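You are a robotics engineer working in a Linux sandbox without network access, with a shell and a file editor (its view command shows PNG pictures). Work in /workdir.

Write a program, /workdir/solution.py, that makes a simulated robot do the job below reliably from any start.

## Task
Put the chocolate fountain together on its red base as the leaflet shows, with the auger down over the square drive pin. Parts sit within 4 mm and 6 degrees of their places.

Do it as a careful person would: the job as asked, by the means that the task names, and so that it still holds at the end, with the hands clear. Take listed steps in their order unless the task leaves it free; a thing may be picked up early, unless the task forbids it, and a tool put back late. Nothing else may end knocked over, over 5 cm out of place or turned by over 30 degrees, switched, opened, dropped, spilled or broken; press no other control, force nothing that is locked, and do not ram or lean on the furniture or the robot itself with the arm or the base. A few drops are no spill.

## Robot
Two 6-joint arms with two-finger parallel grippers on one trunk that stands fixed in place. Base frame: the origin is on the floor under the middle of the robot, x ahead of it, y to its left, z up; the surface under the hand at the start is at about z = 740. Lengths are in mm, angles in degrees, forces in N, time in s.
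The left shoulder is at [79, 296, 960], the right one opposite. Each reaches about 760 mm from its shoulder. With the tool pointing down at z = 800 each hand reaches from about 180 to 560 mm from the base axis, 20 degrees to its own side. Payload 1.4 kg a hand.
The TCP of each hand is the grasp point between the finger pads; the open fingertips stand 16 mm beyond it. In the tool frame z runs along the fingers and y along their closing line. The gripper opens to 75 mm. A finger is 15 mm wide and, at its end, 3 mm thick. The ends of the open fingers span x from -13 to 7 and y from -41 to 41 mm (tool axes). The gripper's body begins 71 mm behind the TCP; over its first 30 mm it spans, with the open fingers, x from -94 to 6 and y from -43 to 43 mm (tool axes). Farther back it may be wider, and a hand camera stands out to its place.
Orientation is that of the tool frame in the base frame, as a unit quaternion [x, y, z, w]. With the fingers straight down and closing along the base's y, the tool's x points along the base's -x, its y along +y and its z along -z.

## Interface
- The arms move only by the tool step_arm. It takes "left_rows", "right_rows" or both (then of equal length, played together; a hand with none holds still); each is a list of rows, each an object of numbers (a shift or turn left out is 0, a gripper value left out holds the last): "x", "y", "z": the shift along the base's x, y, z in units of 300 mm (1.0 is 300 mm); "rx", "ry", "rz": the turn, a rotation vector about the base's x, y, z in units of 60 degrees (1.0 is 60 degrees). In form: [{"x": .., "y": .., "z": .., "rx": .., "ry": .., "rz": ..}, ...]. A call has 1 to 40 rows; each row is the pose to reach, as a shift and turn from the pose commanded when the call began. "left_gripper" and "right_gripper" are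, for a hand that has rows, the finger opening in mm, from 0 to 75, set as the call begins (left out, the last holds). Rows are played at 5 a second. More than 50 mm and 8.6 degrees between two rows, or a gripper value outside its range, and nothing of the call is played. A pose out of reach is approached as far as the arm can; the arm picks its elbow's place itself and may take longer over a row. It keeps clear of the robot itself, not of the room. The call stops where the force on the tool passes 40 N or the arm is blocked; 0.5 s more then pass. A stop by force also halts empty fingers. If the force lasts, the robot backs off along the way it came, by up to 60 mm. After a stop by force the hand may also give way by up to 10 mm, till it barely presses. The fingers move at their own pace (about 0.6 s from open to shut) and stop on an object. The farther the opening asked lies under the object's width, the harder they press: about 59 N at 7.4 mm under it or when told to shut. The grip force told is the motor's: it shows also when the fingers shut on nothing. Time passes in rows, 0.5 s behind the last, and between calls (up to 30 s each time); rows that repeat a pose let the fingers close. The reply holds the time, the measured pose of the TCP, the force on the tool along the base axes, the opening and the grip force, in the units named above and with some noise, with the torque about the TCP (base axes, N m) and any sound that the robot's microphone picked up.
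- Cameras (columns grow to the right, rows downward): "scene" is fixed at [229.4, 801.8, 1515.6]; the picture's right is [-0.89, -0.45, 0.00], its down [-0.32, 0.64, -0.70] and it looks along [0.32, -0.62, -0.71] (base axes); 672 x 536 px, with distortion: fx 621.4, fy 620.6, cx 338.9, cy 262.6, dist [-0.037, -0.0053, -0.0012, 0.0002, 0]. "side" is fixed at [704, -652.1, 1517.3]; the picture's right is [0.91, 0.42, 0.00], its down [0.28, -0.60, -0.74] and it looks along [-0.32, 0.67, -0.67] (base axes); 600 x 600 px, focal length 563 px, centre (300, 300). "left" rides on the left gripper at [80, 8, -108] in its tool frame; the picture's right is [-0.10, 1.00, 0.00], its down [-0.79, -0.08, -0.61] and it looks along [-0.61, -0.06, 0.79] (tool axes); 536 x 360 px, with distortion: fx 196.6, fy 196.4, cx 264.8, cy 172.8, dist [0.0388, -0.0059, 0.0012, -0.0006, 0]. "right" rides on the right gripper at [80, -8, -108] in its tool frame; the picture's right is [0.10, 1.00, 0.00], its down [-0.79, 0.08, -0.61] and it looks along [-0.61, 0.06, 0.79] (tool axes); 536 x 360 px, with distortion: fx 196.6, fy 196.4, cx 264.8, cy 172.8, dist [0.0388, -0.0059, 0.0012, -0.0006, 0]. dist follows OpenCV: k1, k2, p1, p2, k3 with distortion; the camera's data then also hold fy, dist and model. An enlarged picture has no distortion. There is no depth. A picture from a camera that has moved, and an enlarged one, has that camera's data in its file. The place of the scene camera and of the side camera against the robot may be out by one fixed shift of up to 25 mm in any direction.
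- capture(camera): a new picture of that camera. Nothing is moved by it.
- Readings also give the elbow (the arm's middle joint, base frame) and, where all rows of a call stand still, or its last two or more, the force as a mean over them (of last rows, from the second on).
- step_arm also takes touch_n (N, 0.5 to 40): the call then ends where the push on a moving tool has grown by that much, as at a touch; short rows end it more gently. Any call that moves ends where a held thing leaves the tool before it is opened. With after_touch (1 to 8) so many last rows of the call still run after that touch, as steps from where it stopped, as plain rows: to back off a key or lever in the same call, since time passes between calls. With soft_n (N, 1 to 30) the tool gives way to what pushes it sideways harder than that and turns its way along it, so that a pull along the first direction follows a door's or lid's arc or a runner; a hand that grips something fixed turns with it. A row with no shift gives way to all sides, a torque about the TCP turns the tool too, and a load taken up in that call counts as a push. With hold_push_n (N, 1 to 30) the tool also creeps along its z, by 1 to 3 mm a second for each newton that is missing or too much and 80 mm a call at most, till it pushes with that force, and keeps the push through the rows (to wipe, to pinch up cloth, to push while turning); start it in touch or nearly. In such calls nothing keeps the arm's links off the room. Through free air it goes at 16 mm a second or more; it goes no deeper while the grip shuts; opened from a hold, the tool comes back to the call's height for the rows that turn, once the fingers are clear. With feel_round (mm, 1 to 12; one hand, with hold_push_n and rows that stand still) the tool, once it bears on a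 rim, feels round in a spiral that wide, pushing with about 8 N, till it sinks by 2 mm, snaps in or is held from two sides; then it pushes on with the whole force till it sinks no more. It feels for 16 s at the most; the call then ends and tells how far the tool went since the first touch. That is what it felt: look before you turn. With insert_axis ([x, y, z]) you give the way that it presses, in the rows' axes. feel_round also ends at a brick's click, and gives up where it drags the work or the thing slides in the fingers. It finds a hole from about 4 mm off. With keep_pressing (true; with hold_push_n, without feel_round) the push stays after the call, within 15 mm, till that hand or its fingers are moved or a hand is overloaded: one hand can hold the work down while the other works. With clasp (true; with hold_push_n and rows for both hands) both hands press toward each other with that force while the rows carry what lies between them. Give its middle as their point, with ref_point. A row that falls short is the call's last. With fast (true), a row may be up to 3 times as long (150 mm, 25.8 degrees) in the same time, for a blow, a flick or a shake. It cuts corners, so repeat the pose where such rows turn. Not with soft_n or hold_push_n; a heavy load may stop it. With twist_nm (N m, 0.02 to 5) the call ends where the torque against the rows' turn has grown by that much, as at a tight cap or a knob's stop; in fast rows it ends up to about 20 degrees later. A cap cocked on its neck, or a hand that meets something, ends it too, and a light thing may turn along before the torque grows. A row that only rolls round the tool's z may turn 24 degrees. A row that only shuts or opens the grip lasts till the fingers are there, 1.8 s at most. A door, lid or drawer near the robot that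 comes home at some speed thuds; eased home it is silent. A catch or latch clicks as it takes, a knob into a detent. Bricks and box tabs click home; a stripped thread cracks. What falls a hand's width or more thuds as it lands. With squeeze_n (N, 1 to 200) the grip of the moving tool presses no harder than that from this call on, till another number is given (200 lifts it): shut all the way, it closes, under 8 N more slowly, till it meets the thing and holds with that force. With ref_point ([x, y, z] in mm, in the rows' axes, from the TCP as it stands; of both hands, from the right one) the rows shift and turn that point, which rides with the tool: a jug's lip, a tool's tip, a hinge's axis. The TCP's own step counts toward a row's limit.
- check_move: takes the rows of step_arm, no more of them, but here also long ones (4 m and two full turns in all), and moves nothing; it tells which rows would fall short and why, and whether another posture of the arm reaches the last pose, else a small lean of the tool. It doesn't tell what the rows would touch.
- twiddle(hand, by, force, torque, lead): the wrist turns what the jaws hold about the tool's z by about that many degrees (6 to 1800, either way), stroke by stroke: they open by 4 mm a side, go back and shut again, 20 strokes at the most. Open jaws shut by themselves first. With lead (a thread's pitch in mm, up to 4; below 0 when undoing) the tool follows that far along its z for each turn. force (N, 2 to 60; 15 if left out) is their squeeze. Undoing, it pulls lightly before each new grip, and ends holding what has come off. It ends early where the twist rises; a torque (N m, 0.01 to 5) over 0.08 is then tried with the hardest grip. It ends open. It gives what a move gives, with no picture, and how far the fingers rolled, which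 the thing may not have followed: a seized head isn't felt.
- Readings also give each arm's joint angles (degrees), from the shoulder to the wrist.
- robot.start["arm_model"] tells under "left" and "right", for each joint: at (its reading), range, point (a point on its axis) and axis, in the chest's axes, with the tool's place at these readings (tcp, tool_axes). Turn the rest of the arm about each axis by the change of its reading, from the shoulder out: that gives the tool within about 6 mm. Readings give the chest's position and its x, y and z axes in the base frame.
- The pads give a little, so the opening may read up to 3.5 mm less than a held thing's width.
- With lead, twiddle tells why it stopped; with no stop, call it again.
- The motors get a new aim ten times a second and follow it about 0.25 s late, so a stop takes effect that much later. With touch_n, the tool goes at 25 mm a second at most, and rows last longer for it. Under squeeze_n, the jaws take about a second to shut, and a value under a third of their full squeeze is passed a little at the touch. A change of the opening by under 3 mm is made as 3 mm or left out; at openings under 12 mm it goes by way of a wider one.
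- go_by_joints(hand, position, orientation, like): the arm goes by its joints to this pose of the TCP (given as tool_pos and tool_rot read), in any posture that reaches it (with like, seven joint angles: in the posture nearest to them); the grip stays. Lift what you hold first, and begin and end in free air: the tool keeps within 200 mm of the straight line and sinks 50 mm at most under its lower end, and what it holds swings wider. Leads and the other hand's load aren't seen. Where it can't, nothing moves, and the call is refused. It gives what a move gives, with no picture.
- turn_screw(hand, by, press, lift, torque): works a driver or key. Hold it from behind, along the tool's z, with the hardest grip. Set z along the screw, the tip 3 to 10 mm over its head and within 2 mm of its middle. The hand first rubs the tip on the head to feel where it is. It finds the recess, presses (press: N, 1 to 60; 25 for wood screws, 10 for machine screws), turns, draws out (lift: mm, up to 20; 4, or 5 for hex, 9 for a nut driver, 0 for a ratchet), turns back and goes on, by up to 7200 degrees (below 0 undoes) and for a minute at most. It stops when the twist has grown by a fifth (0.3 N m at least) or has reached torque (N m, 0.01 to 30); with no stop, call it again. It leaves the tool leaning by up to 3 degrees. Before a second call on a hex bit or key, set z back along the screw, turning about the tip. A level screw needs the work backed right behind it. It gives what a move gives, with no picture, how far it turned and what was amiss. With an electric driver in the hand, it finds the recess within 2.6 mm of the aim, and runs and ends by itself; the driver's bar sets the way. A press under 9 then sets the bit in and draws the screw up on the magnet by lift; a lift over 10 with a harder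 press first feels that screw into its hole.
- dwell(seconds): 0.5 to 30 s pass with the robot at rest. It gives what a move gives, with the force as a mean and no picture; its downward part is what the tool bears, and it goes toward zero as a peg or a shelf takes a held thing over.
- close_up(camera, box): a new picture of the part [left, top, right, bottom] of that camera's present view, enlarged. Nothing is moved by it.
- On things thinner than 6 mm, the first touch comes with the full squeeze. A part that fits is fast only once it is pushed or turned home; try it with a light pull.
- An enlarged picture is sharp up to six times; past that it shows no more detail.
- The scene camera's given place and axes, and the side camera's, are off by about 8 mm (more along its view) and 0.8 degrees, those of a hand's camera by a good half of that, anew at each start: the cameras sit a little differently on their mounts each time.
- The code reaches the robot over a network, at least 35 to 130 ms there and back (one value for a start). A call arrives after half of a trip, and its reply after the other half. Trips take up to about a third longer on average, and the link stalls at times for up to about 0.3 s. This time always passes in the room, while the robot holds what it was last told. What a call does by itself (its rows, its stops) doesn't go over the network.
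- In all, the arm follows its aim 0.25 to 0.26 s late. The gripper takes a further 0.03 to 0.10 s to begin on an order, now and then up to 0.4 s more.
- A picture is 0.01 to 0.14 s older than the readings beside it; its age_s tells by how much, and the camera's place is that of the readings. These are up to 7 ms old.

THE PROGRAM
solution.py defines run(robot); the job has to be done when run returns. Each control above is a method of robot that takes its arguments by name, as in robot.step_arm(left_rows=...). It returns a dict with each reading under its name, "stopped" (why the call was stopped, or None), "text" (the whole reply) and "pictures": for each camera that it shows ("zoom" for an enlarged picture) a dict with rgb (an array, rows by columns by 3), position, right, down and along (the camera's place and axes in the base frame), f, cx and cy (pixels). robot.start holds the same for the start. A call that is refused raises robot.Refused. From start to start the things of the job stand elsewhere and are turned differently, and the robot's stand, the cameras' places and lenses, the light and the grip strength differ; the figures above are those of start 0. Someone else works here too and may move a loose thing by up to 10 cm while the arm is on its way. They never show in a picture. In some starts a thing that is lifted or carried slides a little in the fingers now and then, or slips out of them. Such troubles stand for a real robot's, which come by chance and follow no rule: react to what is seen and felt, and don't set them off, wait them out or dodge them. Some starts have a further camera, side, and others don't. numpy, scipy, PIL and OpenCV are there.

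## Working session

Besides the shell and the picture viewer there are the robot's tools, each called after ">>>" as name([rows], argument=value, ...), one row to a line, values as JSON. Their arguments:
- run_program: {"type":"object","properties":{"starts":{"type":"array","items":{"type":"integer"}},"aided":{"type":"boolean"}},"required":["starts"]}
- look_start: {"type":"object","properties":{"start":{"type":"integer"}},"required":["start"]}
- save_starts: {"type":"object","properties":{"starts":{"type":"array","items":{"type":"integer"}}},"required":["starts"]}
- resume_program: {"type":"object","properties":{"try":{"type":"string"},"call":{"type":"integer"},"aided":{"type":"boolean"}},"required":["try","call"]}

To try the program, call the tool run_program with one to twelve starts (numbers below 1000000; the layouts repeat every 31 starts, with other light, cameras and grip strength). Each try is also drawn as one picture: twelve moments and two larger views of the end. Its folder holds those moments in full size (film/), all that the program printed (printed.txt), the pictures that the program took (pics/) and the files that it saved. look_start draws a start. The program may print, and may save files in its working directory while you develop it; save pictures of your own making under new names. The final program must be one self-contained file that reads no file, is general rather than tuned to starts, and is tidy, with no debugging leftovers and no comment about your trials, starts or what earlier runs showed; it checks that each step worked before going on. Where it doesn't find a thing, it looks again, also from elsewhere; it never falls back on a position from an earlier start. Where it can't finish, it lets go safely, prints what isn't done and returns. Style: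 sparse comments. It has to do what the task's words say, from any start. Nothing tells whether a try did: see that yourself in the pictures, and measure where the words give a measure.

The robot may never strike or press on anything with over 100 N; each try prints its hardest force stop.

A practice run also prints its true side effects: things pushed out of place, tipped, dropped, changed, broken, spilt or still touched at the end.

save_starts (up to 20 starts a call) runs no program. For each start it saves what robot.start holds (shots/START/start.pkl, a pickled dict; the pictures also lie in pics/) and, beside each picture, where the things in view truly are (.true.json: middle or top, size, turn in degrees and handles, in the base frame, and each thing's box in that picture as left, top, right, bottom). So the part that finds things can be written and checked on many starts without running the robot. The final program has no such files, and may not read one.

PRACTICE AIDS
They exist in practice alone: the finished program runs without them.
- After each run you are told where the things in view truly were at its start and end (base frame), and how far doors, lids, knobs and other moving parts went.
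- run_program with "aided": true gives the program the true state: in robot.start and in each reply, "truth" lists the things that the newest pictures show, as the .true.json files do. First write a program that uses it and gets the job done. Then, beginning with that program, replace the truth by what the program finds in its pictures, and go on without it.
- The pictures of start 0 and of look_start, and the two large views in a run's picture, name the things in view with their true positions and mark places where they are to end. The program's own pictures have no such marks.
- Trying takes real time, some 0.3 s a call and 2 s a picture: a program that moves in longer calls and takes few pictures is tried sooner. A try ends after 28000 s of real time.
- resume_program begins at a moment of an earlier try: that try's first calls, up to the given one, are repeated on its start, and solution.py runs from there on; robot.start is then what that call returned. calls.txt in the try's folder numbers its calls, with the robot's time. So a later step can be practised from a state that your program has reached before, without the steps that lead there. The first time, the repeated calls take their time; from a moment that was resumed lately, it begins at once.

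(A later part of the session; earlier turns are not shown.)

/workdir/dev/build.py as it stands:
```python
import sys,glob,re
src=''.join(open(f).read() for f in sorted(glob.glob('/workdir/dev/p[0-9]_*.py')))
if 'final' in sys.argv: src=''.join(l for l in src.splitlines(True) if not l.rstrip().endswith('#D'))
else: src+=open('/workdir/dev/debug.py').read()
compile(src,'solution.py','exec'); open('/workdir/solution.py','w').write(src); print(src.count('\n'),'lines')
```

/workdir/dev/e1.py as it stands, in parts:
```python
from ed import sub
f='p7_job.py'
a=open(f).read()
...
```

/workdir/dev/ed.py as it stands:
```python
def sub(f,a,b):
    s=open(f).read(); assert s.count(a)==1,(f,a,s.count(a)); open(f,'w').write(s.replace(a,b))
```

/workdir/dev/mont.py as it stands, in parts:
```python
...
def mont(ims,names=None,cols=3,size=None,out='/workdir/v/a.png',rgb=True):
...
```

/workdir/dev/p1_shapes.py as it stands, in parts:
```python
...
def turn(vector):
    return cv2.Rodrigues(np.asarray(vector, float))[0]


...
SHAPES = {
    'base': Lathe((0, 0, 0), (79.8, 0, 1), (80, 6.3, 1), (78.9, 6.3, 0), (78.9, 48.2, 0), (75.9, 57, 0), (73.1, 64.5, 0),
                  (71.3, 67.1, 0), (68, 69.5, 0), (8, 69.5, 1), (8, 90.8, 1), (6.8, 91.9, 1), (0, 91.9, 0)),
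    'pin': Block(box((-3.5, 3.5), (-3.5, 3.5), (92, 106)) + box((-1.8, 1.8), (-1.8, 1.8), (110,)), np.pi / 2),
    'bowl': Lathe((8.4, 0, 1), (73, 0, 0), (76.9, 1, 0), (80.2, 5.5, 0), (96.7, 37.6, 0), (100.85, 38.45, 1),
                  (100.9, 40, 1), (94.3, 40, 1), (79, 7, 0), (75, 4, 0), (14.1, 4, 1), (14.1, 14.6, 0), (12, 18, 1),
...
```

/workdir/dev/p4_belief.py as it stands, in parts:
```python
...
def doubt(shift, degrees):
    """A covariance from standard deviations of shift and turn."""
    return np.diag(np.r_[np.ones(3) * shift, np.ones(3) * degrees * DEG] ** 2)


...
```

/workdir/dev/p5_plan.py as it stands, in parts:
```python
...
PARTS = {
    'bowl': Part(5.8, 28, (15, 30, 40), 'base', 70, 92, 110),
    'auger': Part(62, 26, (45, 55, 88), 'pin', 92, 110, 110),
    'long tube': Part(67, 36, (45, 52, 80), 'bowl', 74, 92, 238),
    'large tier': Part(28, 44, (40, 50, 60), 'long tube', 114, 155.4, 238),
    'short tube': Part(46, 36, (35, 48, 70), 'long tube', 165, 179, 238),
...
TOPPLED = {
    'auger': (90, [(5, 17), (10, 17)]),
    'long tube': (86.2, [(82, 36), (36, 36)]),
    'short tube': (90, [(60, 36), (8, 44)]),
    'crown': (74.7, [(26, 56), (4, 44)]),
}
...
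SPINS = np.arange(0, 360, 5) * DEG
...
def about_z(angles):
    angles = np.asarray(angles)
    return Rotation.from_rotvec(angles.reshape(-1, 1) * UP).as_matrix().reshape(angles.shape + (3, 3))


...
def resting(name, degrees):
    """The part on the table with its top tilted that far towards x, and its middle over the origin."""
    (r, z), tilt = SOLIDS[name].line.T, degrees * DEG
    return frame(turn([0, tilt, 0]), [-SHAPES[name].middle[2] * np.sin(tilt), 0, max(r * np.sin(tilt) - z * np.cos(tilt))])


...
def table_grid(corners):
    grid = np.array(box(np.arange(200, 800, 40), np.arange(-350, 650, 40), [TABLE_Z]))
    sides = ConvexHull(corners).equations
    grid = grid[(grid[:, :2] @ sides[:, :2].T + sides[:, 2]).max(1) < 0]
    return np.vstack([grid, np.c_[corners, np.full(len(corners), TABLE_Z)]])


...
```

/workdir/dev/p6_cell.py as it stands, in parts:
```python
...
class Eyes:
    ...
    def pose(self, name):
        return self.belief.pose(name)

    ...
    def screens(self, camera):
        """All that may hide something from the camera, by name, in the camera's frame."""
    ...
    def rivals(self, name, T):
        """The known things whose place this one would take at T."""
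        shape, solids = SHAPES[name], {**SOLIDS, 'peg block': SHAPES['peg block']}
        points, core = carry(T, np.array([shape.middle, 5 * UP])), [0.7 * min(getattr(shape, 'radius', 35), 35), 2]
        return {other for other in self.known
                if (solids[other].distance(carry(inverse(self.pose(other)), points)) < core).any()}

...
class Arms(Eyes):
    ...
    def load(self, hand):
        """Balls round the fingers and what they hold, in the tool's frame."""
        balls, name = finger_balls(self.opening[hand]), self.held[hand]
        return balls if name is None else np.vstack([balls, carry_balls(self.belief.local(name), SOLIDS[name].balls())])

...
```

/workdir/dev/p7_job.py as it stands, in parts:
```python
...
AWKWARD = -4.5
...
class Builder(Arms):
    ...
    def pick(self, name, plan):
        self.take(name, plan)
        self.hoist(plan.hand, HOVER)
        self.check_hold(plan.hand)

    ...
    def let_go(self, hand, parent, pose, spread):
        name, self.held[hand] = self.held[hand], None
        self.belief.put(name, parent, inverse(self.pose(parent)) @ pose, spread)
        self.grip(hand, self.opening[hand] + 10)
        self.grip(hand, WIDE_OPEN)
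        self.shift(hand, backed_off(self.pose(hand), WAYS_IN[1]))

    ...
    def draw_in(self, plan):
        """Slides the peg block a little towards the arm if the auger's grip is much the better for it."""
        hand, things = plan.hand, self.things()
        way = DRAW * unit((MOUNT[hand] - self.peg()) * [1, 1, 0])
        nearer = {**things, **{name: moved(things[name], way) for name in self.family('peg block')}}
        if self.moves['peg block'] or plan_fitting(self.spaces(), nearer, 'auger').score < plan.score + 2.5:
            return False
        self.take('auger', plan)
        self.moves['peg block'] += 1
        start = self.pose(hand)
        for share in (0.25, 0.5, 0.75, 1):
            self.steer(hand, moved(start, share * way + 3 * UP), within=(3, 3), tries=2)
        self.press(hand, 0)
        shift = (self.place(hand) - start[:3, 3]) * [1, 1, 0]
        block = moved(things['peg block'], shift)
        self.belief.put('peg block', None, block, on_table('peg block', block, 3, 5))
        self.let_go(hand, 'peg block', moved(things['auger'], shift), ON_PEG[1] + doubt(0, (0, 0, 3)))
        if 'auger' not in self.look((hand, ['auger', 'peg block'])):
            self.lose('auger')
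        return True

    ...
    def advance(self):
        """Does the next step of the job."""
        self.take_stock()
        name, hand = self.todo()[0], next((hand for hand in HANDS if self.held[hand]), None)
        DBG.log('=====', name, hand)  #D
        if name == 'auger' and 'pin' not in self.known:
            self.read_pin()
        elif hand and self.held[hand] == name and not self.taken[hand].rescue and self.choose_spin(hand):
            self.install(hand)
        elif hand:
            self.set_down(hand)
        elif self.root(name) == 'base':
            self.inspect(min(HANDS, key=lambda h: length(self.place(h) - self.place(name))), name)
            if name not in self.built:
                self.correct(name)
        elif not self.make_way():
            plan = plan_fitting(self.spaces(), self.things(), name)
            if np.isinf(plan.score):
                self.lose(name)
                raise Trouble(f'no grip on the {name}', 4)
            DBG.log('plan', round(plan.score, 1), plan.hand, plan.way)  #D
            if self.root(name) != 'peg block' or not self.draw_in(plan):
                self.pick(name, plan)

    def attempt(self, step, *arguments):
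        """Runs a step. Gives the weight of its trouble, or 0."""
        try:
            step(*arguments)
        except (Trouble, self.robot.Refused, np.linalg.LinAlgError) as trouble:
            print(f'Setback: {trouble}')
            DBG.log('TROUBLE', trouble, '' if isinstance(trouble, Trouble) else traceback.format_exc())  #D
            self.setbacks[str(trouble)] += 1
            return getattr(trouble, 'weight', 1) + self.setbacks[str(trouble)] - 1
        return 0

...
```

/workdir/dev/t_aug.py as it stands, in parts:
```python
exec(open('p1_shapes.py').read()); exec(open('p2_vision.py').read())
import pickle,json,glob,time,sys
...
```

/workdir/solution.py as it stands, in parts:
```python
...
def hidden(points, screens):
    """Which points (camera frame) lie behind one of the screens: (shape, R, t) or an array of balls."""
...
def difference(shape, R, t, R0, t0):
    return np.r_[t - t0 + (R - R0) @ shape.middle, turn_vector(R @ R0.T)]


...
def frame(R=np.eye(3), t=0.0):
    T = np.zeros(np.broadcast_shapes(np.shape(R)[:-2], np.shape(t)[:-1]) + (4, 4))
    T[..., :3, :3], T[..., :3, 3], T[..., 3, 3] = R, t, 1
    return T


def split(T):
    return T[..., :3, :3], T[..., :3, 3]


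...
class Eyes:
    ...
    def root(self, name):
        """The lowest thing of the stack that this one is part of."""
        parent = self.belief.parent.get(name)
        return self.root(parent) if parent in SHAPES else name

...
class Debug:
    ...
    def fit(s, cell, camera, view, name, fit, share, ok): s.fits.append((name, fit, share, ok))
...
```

```bash
cd /workdir/dev; cat > e3.py <<'EOF'
from ed import sub
sub('p7_job.py','''        """Slides the peg block a little towards the arm if the auger's grip is much the better for it."""
''','''        """Slides the peg block a little towards the arm if that gives a firmer grip on the auger. Gives whether it did."""
''')
sub('p7_job.py','''            if self.root(name) != 'peg block' or not self.draw_in(plan):
                self.pick(name, plan)
''','''            if not (self.root(name) == 'peg block' and plan.score < AWKWARD and self.draw_in(plan)):
                self.pick(name, plan)
''')
sub('p7_job.py','''        except (Trouble, self.robot.Refused, np.linalg.LinAlgError) as trouble:
''','''        except Exception as trouble:
''')
EOF
python3 e3.py; python3 build.py final; python3 lint.py; grep -n "DBG\|#D\|truth\|open(\|pickle\|import" ../solution.py; grep -n "#" ../solution.py; grep -n "print(" ../solution.py; awk 'length>120' ../solution.py | wc -l; awk 'length>120 {print FNR": "length}' ../solution.py | tr '\n' ' '
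```

```text
2187 lines
long 1352 127
6:import copy
7:import functools
8:import itertools
9:from collections import Counter, namedtuple
11:import cv2
12:import numpy as np
13:from scipy.sparse.csgraph import dijkstra
14:from scipy.spatial import ConvexHull, cKDTree
15:from scipy.spatial.distance import cdist
16:from scipy.spatial.transform import Rotation
53:# ---------------------------------------------------------------- shapes
241:# ---------------------------------------------------------------- pictures
505:# ---------------------------------------------------------------- the arms
640:# ---------------------------------------------------------------- the filter
732:# ---------------------------------------------------------------- planning
734:# tips: height of the fingertips on the part; width: across the grip; tilts: least, best and most tilt of the hand;
735:# support: what it sits on; seat, mouth, over: height of its foot above the table when it sits, when the close fit
736:# begins, and when it just clears the fountain
747:# for a part that can topple: the tilt at which it lies, and holds on it (height on its axis, width there)
755:# where the hand starts from: so far back, up, and back along its fingers
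1082:# ---------------------------------------------------------------- seeing
1093:# a ring on the top face (radius, height) and the range of its redness
1457:# ---------------------------------------------------------------- moving
1631:# ---------------------------------------------------------------- the job
1649:    # ---- finding things
1772:    # ---- taking and leaving parts
1969:    # ---- fitting parts
2082:            # a push on a tier would tip the tower
2132:    # ---- the whole
1716:                print(f'The {name} is no longer where it was.')
2161:            print(f'Setback: {trouble}')
2187:    print('Not fitted: ' + ', '.join(undone) if undone else 'The fountain is put together.')
8
212: 121 725: 121 824: 123 990: 121 1092: 121 1352: 127 1949: 123 2089: 122 
```

View /workdir/runs/021_start107/film.png

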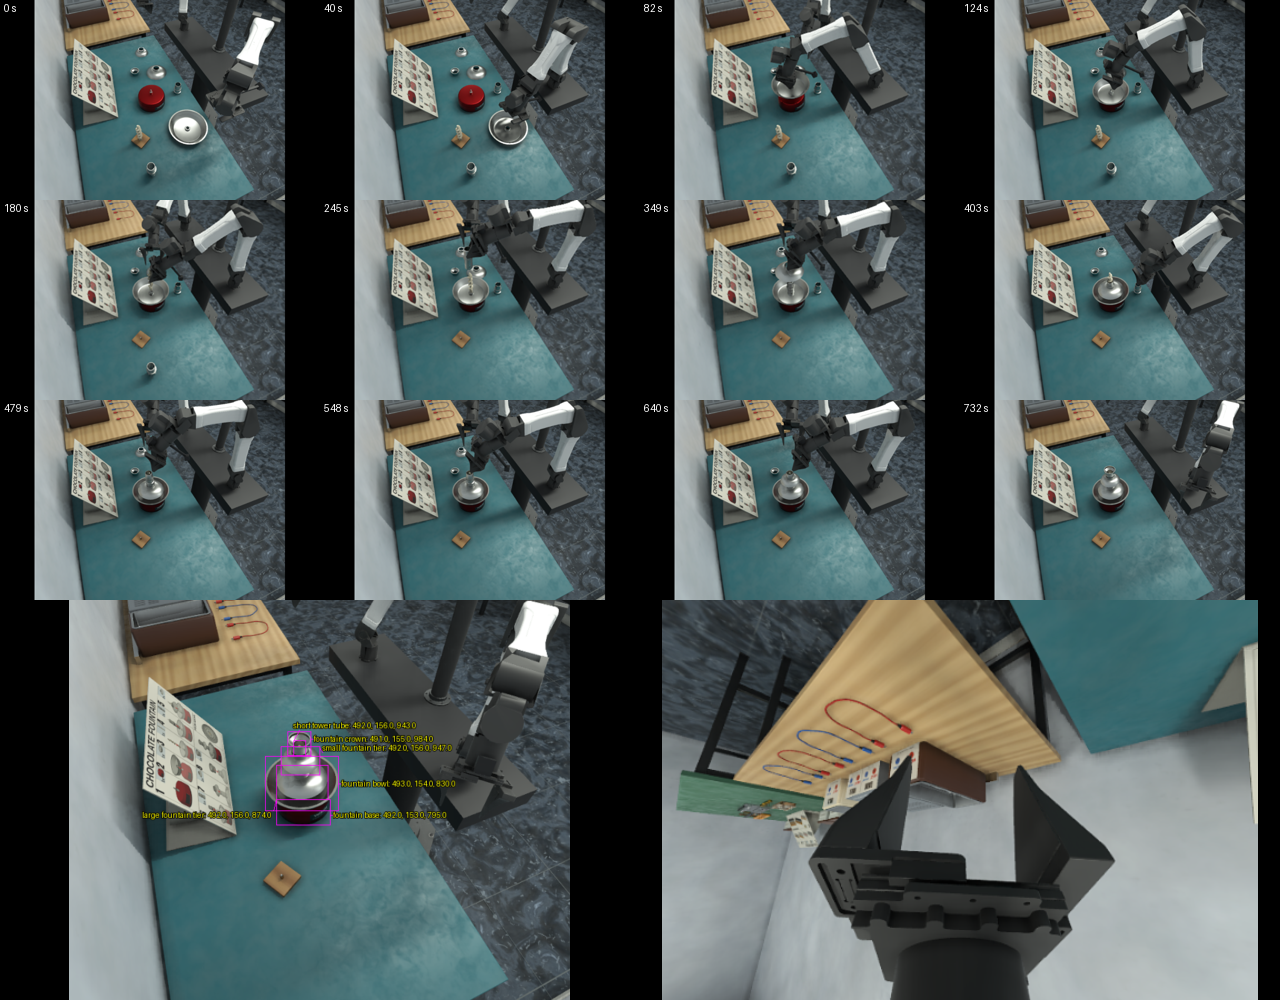

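```bash
cd /workdir/dev; awk 'length>120 {print FNR": "$0}' ../solution.py
```

```text
212:     'base': Lathe((0, 0, 0), (79.8, 0, 1), (80, 6.3, 1), (78.9, 6.3, 0), (78.9, 48.2, 0), (75.9, 57, 0), (73.1, 64.5, 0),
725:             pull = soften @ fit.pull + firmness @ (difference(shape, fit.R, fit.t, *split(T)) + rates @ (self.x - start))
824:     return frame(turn([0, tilt, 0]), [-SHAPES[name].middle[2] * np.sin(tilt), 0, max(r * np.sin(tilt) - z * np.cos(tilt))])
990:     beds = (frame(about_z(SPINS[::3]), table_grid(corners)[:, None]) @ resting(name, TOPPLED[name][0])).reshape(-1, 4, 4)
1092: LOOSE = ('base', 'leaflet', 'bowl', 'large tier', 'small tier', 'peg block', 'auger', 'long tube', 'short tube', 'crown')
1352:         return all(map(self.doubtful, self.rivals(name, T))) and not hidden(middle, self.screens(camera).get('leaflet', []))[0]
1949:         """Slides the peg block a little towards the arm if that gives a firmer grip on the auger. Gives whether it did."""
2089:         self.let_go(hand, PARTS[name].support, self.pose(name), doubt((0.8, 0.8, 1.2), (1.5, 1.5, 3 * (name == 'auger'))))
```

```bash
cd /workdir/dev; cat > e3.py <<'EOF'
from ed import sub
sub('p1_shapes.py',''' (75.9, 57, 0), (73.1, 64.5, 0),
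                  (71.3, 67.1, 0), (68, 69.5, 0), (8, 69.5, 1), (8, 90.8, 1), (6.8, 91.9, 1), (0, 91.9, 0)),
''',''' (75.9, 57, 0),
                  (73.1, 64.5, 0), (71.3, 67.1, 0), (68, 69.5, 0), (8, 69.5, 1), (8, 90.8, 1), (6.8, 91.9, 1),
                  (0, 91.9, 0)),
''')
sub('p4_belief.py','''            pull = soften @ fit.pull + firmness @ (difference(shape, fit.R, fit.t, *split(T)) + rates @ (self.x - start))
''','''            miss = difference(shape, fit.R, fit.t, *split(T)) + rates @ (self.x - start)
            pull = soften @ fit.pull + firmness @ miss
''')
sub('p5_plan.py','''    return frame(turn([0, tilt, 0]), [-SHAPES[name].middle[2] * np.sin(tilt), 0, max(r * np.sin(tilt) - z * np.cos(tilt))])
''','''    foot = [-SHAPES[name].middle[2] * np.sin(tilt), 0, max(r * np.sin(tilt) - z * np.cos(tilt))]
    return frame(turn([0, tilt, 0]), foot)
''')
sub('p5_plan.py','''    beds = (frame(about_z(SPINS[::3]), table_grid(corners)[:, None]) @ resting(name, TOPPLED[name][0])).reshape(-1, 4, 4)
''','''    beds = frame(about_z(SPINS[::3]), table_grid(corners)[:, None]).reshape(-1, 4, 4) @ resting(name, TOPPLED[name][0])
''')
sub('p6_cell.py',''' 'long tube', 'short tube', 'crown')
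# a ring''',''' 'long tube', 'short tube',
         'crown')
# a ring''')
sub('p6_cell.py','''        return all(map(self.doubtful, self.rivals(name, T))) and not hidden(middle, self.screens(camera).get('leaflet', []))[0]
''','''        behind_leaflet = hidden(middle, self.screens(camera).get('leaflet', []))[0]
        return not behind_leaflet and all(map(self.doubtful, self.rivals(name, T)))
''')
sub('p7_job.py','''if that gives a firmer grip on the auger. Gives whether it did."""''','''for a firmer grip on the auger. Gives whether it did."""''')
sub('p7_job.py','''        self.let_go(hand, PARTS[name].support, self.pose(name), doubt((0.8, 0.8, 1.2), (1.5, 1.5, 3 * (name == 'auger'))))
''','''        spread = doubt((0.8, 0.8, 1.2), (1.5, 1.5, 3 * (name == 'auger')))
        self.let_go(hand, PARTS[name].support, self.pose(name), spread)
''')
EOF
python3 e3.py; python3 build.py final; python3 lint.py; awk 'length>120' ../solution.py | wc -l; mkdir -p old/v6; cp p[0-9]_*.py old/v6/; cp ../solution.py old/v6/solution_final.py; rm -rf ../runs/01[7-9]_*/pics ../runs/02[01]_*/pics; tail -45 ../solution.py
```

```text
2193 lines
0
            self.set_down(hand)
        elif self.root(name) == 'base':
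            self.inspect(min(HANDS, key=lambda h: length(self.place(h) - self.place(name))), name)
            if name not in self.built:
                self.correct(name)
        elif not self.make_way():
            plan = plan_fitting(self.spaces(), self.things(), name)
            if np.isinf(plan.score):
                self.lose(name)
                raise Trouble(f'no grip on the {name}', 4)
            if not (self.root(name) == 'peg block' and plan.score < AWKWARD and self.draw_in(plan)):
                self.pick(name, plan)

    def attempt(self, step, *arguments):
        """Runs a step. Gives the weight of its trouble, or 0."""
        try:
            step(*arguments)
        except Exception as trouble:
            print(f'Setback: {trouble}')
            self.setbacks[str(trouble)] += 1
            return getattr(trouble, 'weight', 1) + self.setbacks[str(trouble)] - 1
        return 0

    def withdraw_both(self):
        for hand in HANDS:
            self.attempt(self.withdraw, hand)

    def build(self):
        while self.todo() and self.patience > 0:
            weight = self.attempt(self.advance)
            self.patience -= weight + 0.15
            if weight:
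                self.withdraw_both()
        for hand in HANDS:
            for _ in range(4):
                if self.held[hand] and self.attempt(self.set_down, hand):
                    self.withdraw_both()
        for hand in HANDS:
            self.attempt(self.park, hand)
        return self.todo()


def run(robot):
    undone = Builder(robot).build()
    print('Not fitted: ' + ', '.join(undone) if undone else 'The fountain is put together.')
```

>>> run_program(starts=[112,113,114,115,116,117,118,119,120,152,122,123], aided=false)

```text
start 112: the program ran to its end; ended at 889 s after 859 calls; force stops 0; side effects: none; picture: runs/022_start112/film.png
truly, at the start (base frame, mm): fountain base middle [519.0, 280.0, 795.0], turned -79.0 degrees; fountain bowl middle [448.0, 532.0, 760.0], turned 85.0 degrees; fountain auger middle [670.0, 390.0, 825.0], turned -101.0 degrees; long tower tube middle [601.0, 527.0, 792.0], turned 32.0 degrees; large fountain tier middle [535.0, 89.0, 760.0], turned 0.0 degrees; short tower tube middle [714.0, 235.0, 778.0], turned 3.0 degrees; small fountain tier middle [441.0, -136.0, 758.0], turned -145.0 degrees; fountain crown middle [410.0, 1.0, 755.0], turned -158.0 degrees
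truly, at the end (base frame, mm): fountain base middle [519.0, 280.0, 795.0], turned -79.0 degrees; fountain bowl middle [519.0, 280.0, 830.0], turned 55.0 degrees; long tower tube middle [519.0, 280.0, 866.0], turned 7.0 degrees; large fountain tier middle [520.0, 281.0, 874.0], turned 6.0 degrees; short tower tube middle [518.0, 281.0, 943.0], turned -73.0 degrees; small fountain tier middle [518.0, 280.0, 947.0], turned -100.0 degrees; fountain crown middle [518.0, 281.0, 984.0], turned -118.0 degrees
The fountain is put together.

start 113: the program ran to its end; ended at 804 s after 757 calls; force stops 0; side effects: none; picture: runs/022_start113/film.png
truly, at the start (base frame, mm): fountain base middle [397.0, 266.0, 795.0], turned -169.0 degrees; fountain bowl middle [348.0, 511.0, 760.0], turned -109.0 degrees; fountain auger middle [556.0, 405.0, 825.0], turned -111.0 degrees; long tower tube middle [630.0, 509.0, 792.0], turned 127.0 degrees; large fountain tier middle [456.0, 56.0, 760.0], turned -16.0 degrees; short tower tube middle [665.0, 392.0, 778.0], turned -108.0 degrees; small fountain tier middle [310.0, -121.0, 758.0], turned 87.0 degrees; fountain crown middle [516.0, -167.0, 755.0], turned 45.0 degrees; peg block middle [556.0, 405.0, 755.0], turned -111.0 degrees
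truly, at the end (base frame, mm): fountain base middle [397.0, 266.0, 795.0], turned -169.0 degrees; fountain bowl middle [397.0, 268.0, 830.0], turned -132.0 degrees; fountain auger middle [397.0, 267.0, 905.0], turned -79.0 degrees; long tower tube middle [398.0, 267.0, 866.0], turned 97.0 degrees; large fountain tier middle [397.0, 267.0, 874.0], turned 9.0 degrees; short tower tube middle [397.0, 268.0, 943.0], turned -124.0 degrees; small fountain tier middle [398.0, 267.0, 947.0], turned 141.0 degrees; fountain crown middle [397.0, 267.0, 984.0], turned 85.0 degrees; red plug middle [404.0, -735.0, 747.0], turned -90.0 degrees; red lead middle [297.0, -800.0, 743.0]; peg block middle [553.0, 405.0, 755.0], turned -111.0 degrees
Setback: the bowl slipped out of the left hand
Setback: the large tier slipped out of the left hand
The short tube is no longer where it was.
Setback: something has been moved
The fountain is put together.

start 114: the program ran to its end; ended at 788 s after 799 calls; force stops 0; side effects: none; picture: runs/022_start114/film.png
truly, at the start (base frame, mm): fountain base middle [476.0, 208.0, 795.0], turned 175.0 degrees; fountain bowl middle [515.0, 472.0, 760.0], turned -112.0 degrees; fountain auger middle [747.0, 313.0, 825.0], turned -83.0 degrees; long tower tube middle [616.0, 190.0, 792.0], turned -51.0 degrees; large fountain tier middle [497.0, 32.0, 760.0], turned -1.0 degrees; short tower tube middle [624.0, -109.0, 778.0], turned -10.0 degrees; small fountain tier middle [402.0, -179.0, 758.0], turned -133.0 degrees; fountain crown middle [536.0, -104.0, 755.0], turned 37.0 degrees
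truly, at the end (base frame, mm): fountain base middle [477.0, 208.0, 795.0], turned 175.0 degrees; fountain bowl middle [477.0, 209.0, 830.0], turned -142.0 degrees; long tower tube middle [478.0, 209.0, 866.0], turned -35.0 degrees; large fountain tier middle [479.0, 209.0, 874.0], turned -34.0 degrees; short tower tube middle [478.0, 210.0, 943.0], turned 11.0 degrees; small fountain tier middle [477.0, 209.0, 947.0], turned -89.0 degrees; fountain crown middle [477.0, 210.0, 984.0], turned 52.0 degrees
The fountain is put together.

start 115: the program ran to its end; ended at 788 s after 759 calls; force stops 0; side effects: none; picture: runs/022_start115/film.png
truly, at the start (base frame, mm): fountain base middle [432.0, 265.0, 795.0], turned 119.0 degrees; fountain bowl middle [556.0, 642.0, 760.0], turned 80.0 degrees; fountain auger middle [631.0, 412.0, 825.0], turned -80.0 degrees; long tower tube middle [629.0, 312.0, 792.0], turned 53.0 degrees; large fountain tier middle [489.0, 27.0, 760.0], turned -75.0 degrees; short tower tube middle [646.0, 196.0, 778.0], turned 98.0 degrees; small fountain tier middle [476.0, -194.0, 758.0], turned -6.0 degrees; fountain crown middle [317.0, 8.0, 755.0], turned 15.0 degrees
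truly, at the end (base frame, mm): fountain base middle [432.0, 265.0, 795.0], turned 119.0 degrees; fountain bowl middle [433.0, 266.0, 830.0], turned 45.0 degrees; fountain auger middle [432.0, 266.0, 905.0], turned -61.0 degrees; long tower tube middle [432.0, 266.0, 866.0], turned 88.0 degrees; large fountain tier middle [432.0, 266.0, 874.0], turned -50.0 degrees; short tower tube middle [432.0, 265.0, 943.0], turned 38.0 degrees; small fountain tier middle [432.0, 264.0, 947.0], turned 34.0 degrees; fountain crown middle [432.0, 266.0, 984.0], turned 75.0 degrees; red plug middle [454.0, -735.0, 747.0], turned -90.0 degrees; red lead middle [347.0, -800.0, 743.0]
Setback: the bowl slipped out of the left hand
The fountain is put together.

start 116: the program ran to its end; ended at 804 s after 793 calls; force stops 0; side effects: none; picture: runs/022_start116/film.png
truly, at the start (base frame, mm): fountain base middle [399.0, 286.0, 795.0], turned 179.0 degrees; fountain bowl middle [402.0, 569.0, 760.0], turned -98.0 degrees; fountain auger middle [668.0, 379.0, 825.0], turned -99.0 degrees; long tower tube middle [560.0, 521.0, 792.0], turned 145.0 degrees; large fountain tier middle [485.0, 66.0, 760.0], turned 74.0 degrees; short tower tube middle [534.0, 218.0, 778.0], turned 121.0 degrees; small fountain tier middle [342.0, -135.0, 758.0], turned 130.0 degrees; fountain crown middle [338.0, -3.0, 755.0], turned 121.0 degrees
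truly, at the end (base frame, mm): fountain base middle [399.0, 286.0, 795.0], turned 179.0 degrees; fountain bowl middle [399.0, 287.0, 830.0], turned -143.0 degrees; fountain auger middle [399.0, 287.0, 905.0], turned -92.0 degrees; long tower tube middle [400.0, 287.0, 866.0], turned 121.0 degrees; large fountain tier middle [400.0, 287.0, 874.0], turned 99.0 degrees; short tower tube middle [399.0, 287.0, 943.0], turned 131.0 degrees; small fountain tier middle [400.0, 287.0, 947.0], turned -169.0 degrees; fountain crown middle [399.0, 287.0, 984.0], turned -179.0 degrees; red lead middle [347.0, -750.0, 743.0]; red plug middle [454.0, -685.0, 747.0], turned -90.0 degrees
The small tier is no longer where it was.
Setback: something has been moved
The fountain is put together.

start 117: the program ran to its end; ended at 803 s after 829 calls; force stops 0; side effects: none; picture: runs/022_start117/film.png
truly, at the start (base frame, mm): fountain base middle [389.0, 184.0, 795.0], turned -3.0 degrees; fountain bowl middle [478.0, 566.0, 760.0], turned -150.0 degrees; fountain auger middle [636.0, 347.0, 825.0], turned -72.0 degrees; long tower tube middle [447.0, 321.0, 792.0], turned -88.0 degrees; large fountain tier middle [399.0, -45.0, 760.0], turned -78.0 degrees; short tower tube middle [586.0, 209.0, 778.0], turned -163.0 degrees; small fountain tier middle [504.0, -246.0, 758.0], turned -73.0 degrees; fountain crown middle [709.0, 231.0, 755.0], turned 146.0 degrees
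truly, at the end (base frame, mm): fountain base middle [389.0, 184.0, 795.0], turned -3.0 degrees; fountain bowl middle [390.0, 183.0, 830.0], turned 154.0 degrees; large fountain tier middle [391.0, 183.0, 874.0], turned -62.0 degrees; short tower tube middle [391.0, 184.0, 943.0], turned -144.0 degrees; small fountain tier middle [391.0, 184.0, 947.0], turned -28.0 degrees; fountain crown middle [390.0, 184.0, 984.0], turned 127.0 degrees
The fountain is put together.

start 118: the program ran to its end; ended at 833 s after 826 calls; force stops 0; side effects: none; picture: runs/022_start118/film.png
truly, at the start (base frame, mm): fountain base middle [490.0, 211.0, 795.0], turned -96.0 degrees; fountain bowl middle [472.0, 492.0, 760.0], turned 98.0 degrees; fountain auger middle [640.0, 361.0, 825.0], turned -86.0 degrees; long tower tube middle [653.0, 260.0, 792.0], turned -126.0 degrees; large fountain tier middle [480.0, 15.0, 760.0], turned 84.0 degrees; short tower tube middle [344.0, 263.0, 778.0], turned 160.0 degrees; small fountain tier middle [493.0, -193.0, 758.0], turned -156.0 degrees; fountain crown middle [684.0, 36.0, 755.0], turned 4.0 degrees
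truly, at the end (base frame, mm): fountain base middle [491.0, 211.0, 795.0], turned -96.0 degrees; fountain bowl middle [490.0, 212.0, 830.0], turned 83.0 degrees; long tower tube middle [491.0, 212.0, 866.0], turned -147.0 degrees; large fountain tier middle [490.0, 212.0, 874.0], turned 94.0 degrees; short tower tube middle [491.0, 212.0, 943.0], turned 170.0 degrees; small fountain tier middle [491.0, 212.0, 947.0], turned -117.0 degrees; fountain crown middle [491.0, 212.0, 985.0], turned 1.0 degrees
Setback: the bowl slipped out of the left hand
The fountain is put together.

start 119: the program ran to its end; ended at 731 s after 725 calls; force stops 0; side effects: none; picture: runs/022_start119/film.png
truly, at the start (base frame, mm): fountain base middle [545.0, 224.0, 795.0], turned -7.0 degrees; fountain bowl middle [603.0, 592.0, 760.0], turned 2.0 degrees; fountain auger middle [765.0, 304.0, 825.0], turned -130.0 degrees; long tower tube middle [525.0, 390.0, 792.0], turned -38.0 degrees; large fountain tier middle [392.0, 3.0, 760.0], turned -89.0 degrees; short tower tube middle [353.0, 151.0, 778.0], turned 71.0 degrees; small fountain tier middle [375.0, -158.0, 758.0], turned -25.0 degrees; fountain crown middle [549.0, -124.0, 755.0], turned -159.0 degrees
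truly, at the end (base frame, mm): fountain base middle [545.0, 224.0, 795.0], turned -7.0 degrees; fountain bowl middle [546.0, 223.0, 830.0], turned -33.0 degrees; long tower tube middle [546.0, 223.0, 866.0], turned -44.0 degrees; large fountain tier middle [547.0, 223.0, 874.0], turned -50.0 degrees; short tower tube middle [546.0, 223.0, 943.0], turned 87.0 degrees; small fountain tier middle [547.0, 223.0, 947.0], turned 25.0 degrees; fountain crown middle [546.0, 223.0, 984.0], turned -124.0 degrees
The fountain is put together.

start 120: the program ran to its end; ended at 707 s after 708 calls; force stops 0; side effects: none; picture: runs/022_start120/film.png
truly, at the start (base frame, mm): fountain base middle [420.0, 271.0, 795.0], turned -94.0 degrees; fountain bowl middle [368.0, 517.0, 760.0], turned -91.0 degrees; fountain auger middle [619.0, 462.0, 825.0], turned -117.0 degrees; long tower tube middle [533.0, 610.0, 792.0], turned 129.0 degrees; large fountain tier middle [339.0, 49.0, 760.0], turned -125.0 degrees; short tower tube middle [558.0, 83.0, 778.0], turned -102.0 degrees; small fountain tier middle [418.0, -170.0, 758.0], turned 179.0 degrees; fountain crown middle [488.0, -28.0, 755.0], turned 166.0 degrees
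truly, at the end (base frame, mm): fountain base middle [420.0, 271.0, 795.0], turned -94.0 degrees; fountain bowl middle [420.0, 271.0, 830.0], turned -145.0 degrees; long tower tube middle [420.0, 271.0, 866.0], turned 94.0 degrees; large fountain tier middle [420.0, 272.0, 874.0], turned -74.0 degrees; short tower tube middle [420.0, 271.0, 943.0], turned -97.0 degrees; small fountain tier middle [419.0, 272.0, 947.0], turned -135.0 degrees; fountain crown middle [419.0, 271.0, 984.0], turned -145.0 degrees; red plug middle [404.0, -735.0, 747.0], turned -90.0 degrees; red lead middle [297.0, -800.0, 743.0]
The fountain is put together.

start 152: the program ran to its end; ended at 855 s after 832 calls; force stops 0; side effects: none; picture: runs/022_start152/film.png
truly, at the start (base frame, mm): fountain base middle [422.0, 191.0, 795.0], turned -4.0 degrees; fountain bowl middle [488.0, 514.0, 760.0], turned -34.0 degrees; fountain auger middle [801.0, 244.0, 825.0], turned -72.0 degrees; long tower tube middle [679.0, 148.0, 792.0], turned -172.0 degrees; large fountain tier middle [435.0, 6.0, 760.0], turned -91.0 degrees; short tower tube middle [605.0, 227.0, 778.0], turned -95.0 degrees; small fountain tier middle [429.0, -190.0, 758.0], turned 175.0 degrees; fountain crown middle [634.0, 12.0, 755.0], turned -20.0 degrees
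truly, at the end (base frame, mm): fountain base middle [422.0, 191.0, 795.0], turned -4.0 degrees; fountain bowl middle [423.0, 190.0, 830.0], turned -79.0 degrees; long tower tube middle [423.0, 190.0, 866.0], turned 143.0 degrees; large fountain tier middle [424.0, 191.0, 874.0], turned -77.0 degrees; short tower tube middle [423.0, 190.0, 943.0], turned -85.0 degrees; small fountain tier middle [422.0, 190.0, 947.0], turned -145.0 degrees; fountain crown middle [423.0, 189.0, 984.0], turned -31.0 degrees
The fountain is put together.

start 122: the program ran to its end; ended at 691 s after 677 calls; force stops 0; side effects: none; picture: runs/022_start122/film.png
truly, at the start (base frame, mm): fountain base middle [513.0, 212.0, 795.0], turned 137.0 degrees; fountain bowl middle [498.0, 505.0, 760.0], turned 136.0 degrees; fountain auger middle [691.0, 382.0, 825.0], turned -91.0 degrees; long tower tube middle [763.0, 266.0, 792.0], turned -149.0 degrees; large fountain tier middle [429.0, 6.0, 760.0], turned -87.0 degrees; short tower tube middle [581.0, -155.0, 778.0], turned 116.0 degrees; small fountain tier middle [396.0, -151.0, 758.0], turned -95.0 degrees; fountain crown middle [392.0, -270.0, 755.0], turned -32.0 degrees
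truly, at the end (base frame, mm): fountain base middle [448.0, 182.0, 795.0], turned 137.0 degrees; fountain bowl middle [449.0, 183.0, 830.0], turned 90.0 degrees; long tower tube middle [450.0, 183.0, 866.0], turned -154.0 degrees; large fountain tier middle [451.0, 184.0, 874.0], turned -92.0 degrees; short tower tube middle [449.0, 183.0, 943.0], turned 142.0 degrees; small fountain tier middle [449.0, 183.0, 947.0], turned -54.0 degrees; fountain crown middle [449.0, 183.0, 984.0], turned 13.0 degrees
The base is no longer where it was.
Setback: something has been moved
The fountain is put together.

start 123: the program ran to its end; ended at 846 s after 792 calls; force stops 0; side effects: none; picture: runs/022_start123/film.png
truly, at the start (base frame, mm): fountain base middle [451.0, 171.0, 795.0], turned -8.0 degrees; fountain bowl middle [377.0, 487.0, 760.0], turned -177.0 degrees; fountain auger middle [604.0, 351.0, 825.0], turned -69.0 degrees; long tower tube middle [653.0, 483.0, 792.0], turned 17.0 degrees; large fountain tier middle [401.0, -98.0, 760.0], turned -78.0 degrees; short tower tube middle [588.0, 80.0, 778.0], turned 176.0 degrees; small fountain tier middle [390.0, -253.0, 758.0], turned -175.0 degrees; fountain crown middle [528.0, -262.0, 755.0], turned 146.0 degrees
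truly, at the end (base frame, mm): fountain base middle [452.0, 171.0, 795.0], turned -8.0 degrees; fountain bowl middle [452.0, 170.0, 830.0], turned 131.0 degrees; fountain auger middle [452.0, 170.0, 905.0], turned -99.0 degrees; long tower tube middle [453.0, 170.0, 866.0], turned -19.0 degrees; large fountain tier middle [452.0, 170.0, 874.0], turned -43.0 degrees; short tower tube middle [452.0, 171.0, 943.0], turned 171.0 degrees; small fountain tier middle [452.0, 171.0, 947.0], turned -134.0 degrees; fountain crown middle [452.0, 171.0, 984.0], turned 162.0 degrees
Setback: the bowl slipped out of the left hand
Setback: the bowl slipped out of the left hand
The bowl is no longer where it was.
Setback: something has been moved
The fountain is put together.
```

```bash
cd /workdir/runs; ls 022_start112 022_start112/film; ls 022_start112/pics | wc -l; ls 022_start112/pics | tail -8; cat 022_start112/pics/$(ls 022_start112/pics | grep json | tail -1) | head -c 700; echo; head -5 022_start112/calls.txt; cat ../dev/mont.py; cmp 022_start112/solution.py ../solution.py && echo same
```

```text
022_start112:
calls.txt
film
film.png
pics
printed.txt
solution.py

022_start112/film:
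00_0s.png
01_49s.png
02_87s.png
03_145s.png
04_226s.png
05_309s.png
06_422s.png
07_503s.png
08_585s.png
09_714s.png
10_804s.png
11_889s.png
660
893_zoom.json
893_zoom.png
894_zoom.json
894_zoom.png
895_zoom.json
895_zoom.png
896_zoom.json
896_zoom.png
{"position": [653.6, -1224.2, 1760.6], "right": [0.9858, 0.1677, 0.0], "down": [0.0931, -0.5473, -0.8318], "along": [-0.1395, 0.82, -0.5551], "f": 4945.5, "cx": -127.8, "cy": 818.4, "age_s": 0.045}
1 0.1 s capture
2 4.5 s step_arm
3 4.6 s capture
4 12.0 s step_arm
5 13.1 s dwell
import cv2,numpy as np
def mont(ims,names=None,cols=3,size=None,out='/workdir/v/a.png',rgb=True):
    if size is None: size=(max(i.shape[1] for i in ims),max(i.shape[0] for i in ims))
    o=[]
    for k,im in enumerate(ims):
        im=np.ascontiguousarray(im[:,:,::-1] if rgb else im)
        s=min(size[0]/im.shape[1],size[1]/im.shape[0])
        if abs(s-1)>1e-3: im=cv2.resize(im,(int(im.shape[1]*s),int(im.shape[0]*s)),interpolation=cv2.INTER_AREA if s<1 else cv2.INTER_CUBIC)
        c=np.zeros((size[1],size[0],3),np.uint8); c[:im.shape[0],:im.shape[1]]=im
        if names: cv2.putText(c,str(names[k]),(4,16),0,0.5,(0,255,255),1)
        o.append(c)
    while len(o)%cols: o.append(np.zeros_like(o[0]))
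    cv2.imwrite(out,np.vstack([np.hstack(o[i:i+cols]) for i in range(0,len(o),cols)]))
def plots(panels,w=1500,h=180,out='/workdir/v/a.png'):
    ims=[]
    for title,x,y,cols in panels:
        im=np.full((h,w,3),255,np.uint8); x=np.array(x,float); y=np.array(y,float); lo,hi=np.percentile(y,[1,99]); m=(hi-lo)*.15+1e-6; lo-=m; hi+=m
        X=(50+(x-x.min())/np.ptp(x)*(w-60)).astype(int); Y=lambda v:(h-(np.array(v)-lo)/(hi-lo)*h).astype(int)
        st=10**np.floor(np.log10((hi-lo)/3)); st*=[k for k in(1,2,5,10) if (hi-lo)/st/k<8][0]
        for g in np.arange(np.ceil(lo/st),hi/st)*st: cv2.line(im,(45,int(Y(g))),(w,int(Y(g))),(220,220,220)); cv2.putText(im,f'{g:.2g}',(2,int(Y(g))+4),0,.4,(0,0,0))
        for a,b,c in zip(X,Y(y),cols): cv2.circle(im,(int(a),int(b)),2,c,-1)
        cv2.putText(im,title,(60,14),0,.5,(0,0,0)); im[-1]=0; ims.append(im)
    cv2.imwrite(out,np.vstack(ims))
same
```

```bash
cd /workdir/dev; cat > ends.py <<'EOF'
import sys,glob,json,cv2,numpy as np
from mont import mont
ims=[];names=[]
for d in sorted(glob.glob(f'/workdir/runs/{sys.argv[1]}_*')):
    js=sorted(glob.glob(d+'/pics/*_zoom.json'),key=lambda f:int(f.split('/')[-1].split('_')[0]))[-4:]
    P=[(json.load(open(j)),j) for j in js]
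    scene=[j for p,j in P if p['position'][2]>1300 and p['position'][1]>300][-1:]
    hand=[j for p,j in P if p['position'][2]<1300][-1:]
    for j,flip in [(j,0) for j in scene]+[(j,1) for j in hand]:
        im=cv2.imread(j[:-4]+'png'); im=im[::-1,::-1] if flip else im
        h,w=im.shape[:2]; x=(w-h)//2; ims.append(im[:,x:x+h]); names.append(d.split('start')[1])
mont(ims,names,6,(250,250),rgb=False)
EOF
python3 ends.py 022
```

```text
(no output)
```

View /workdir/v/a.png

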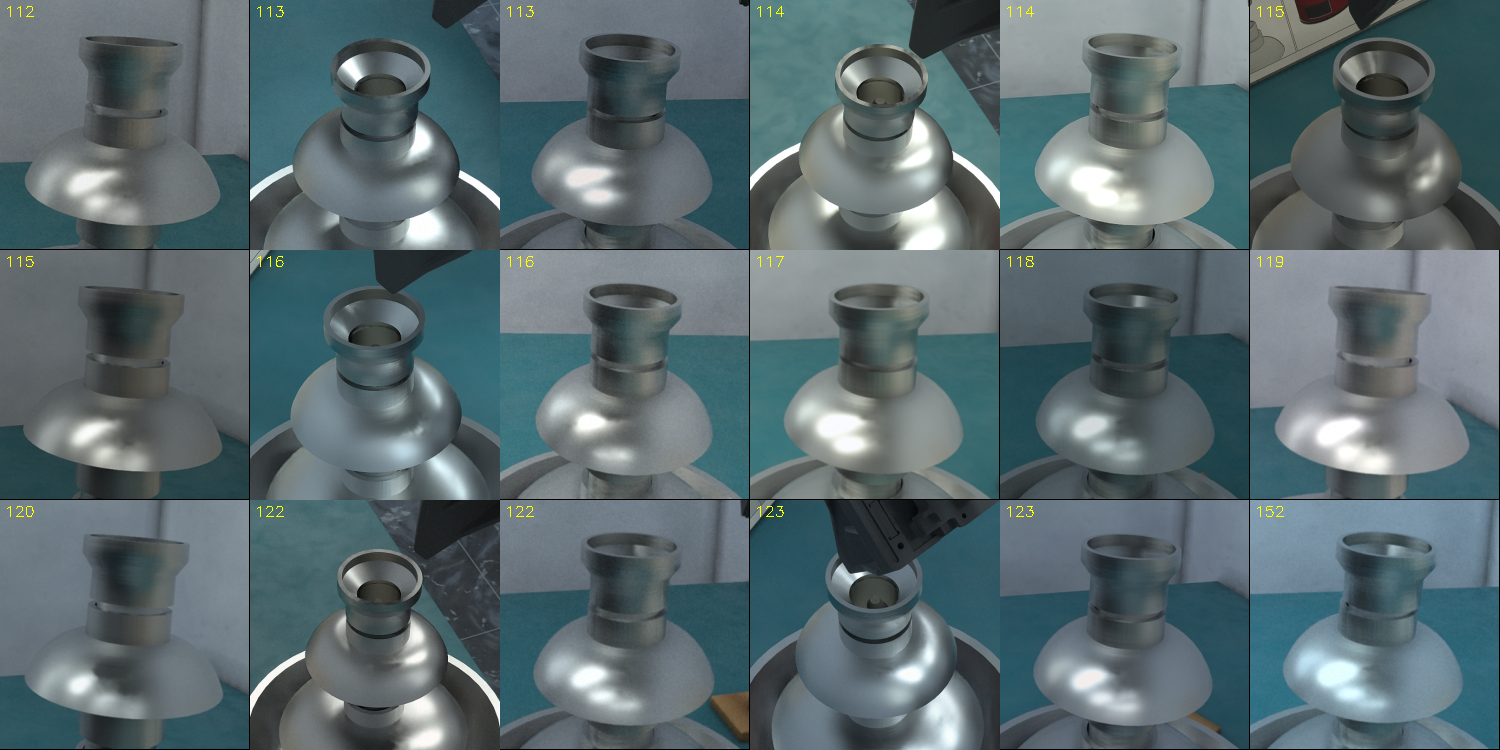

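```bash
cd /workdir/dev; cat > ends2.py <<'EOF'
import sys,glob,json,cv2,numpy as np
from mont import mont
ims=[];names=[]
for d in sorted(glob.glob(f'/workdir/runs/{sys.argv[1]}_*')):
    js=sorted(glob.glob(d+'/pics/*_zoom.json'),key=lambda f:int(f.split('/')[-1].split('_')[0]))
    P=[(json.load(open(j)),j) for j in js]
    last=[p for p,j in P if p['position'][2]<1300][-1]
    n=lambda j:int(j.split('/')[-1].split('_')[0])
    same=[j for p,j in P if np.linalg.norm(np.subtract(p['position'],last['position']))<1.5]
    k=len(same)-1
    while k and n(same[k])-n(same[k-1])<45: k-=1
    for j in same[k:k+1]:
        im=cv2.imread(j[:-4]+'png')[::-1,::-1]
        h,w=im.shape[:2]; x=(w-h)//2; ims.append(im[:,x:x+h]); names.append(d.split('start')[1])
mont(ims,names,6,(250,250),rgb=False)
EOF
python3 ends2.py 022
```

```text
(no output)
```

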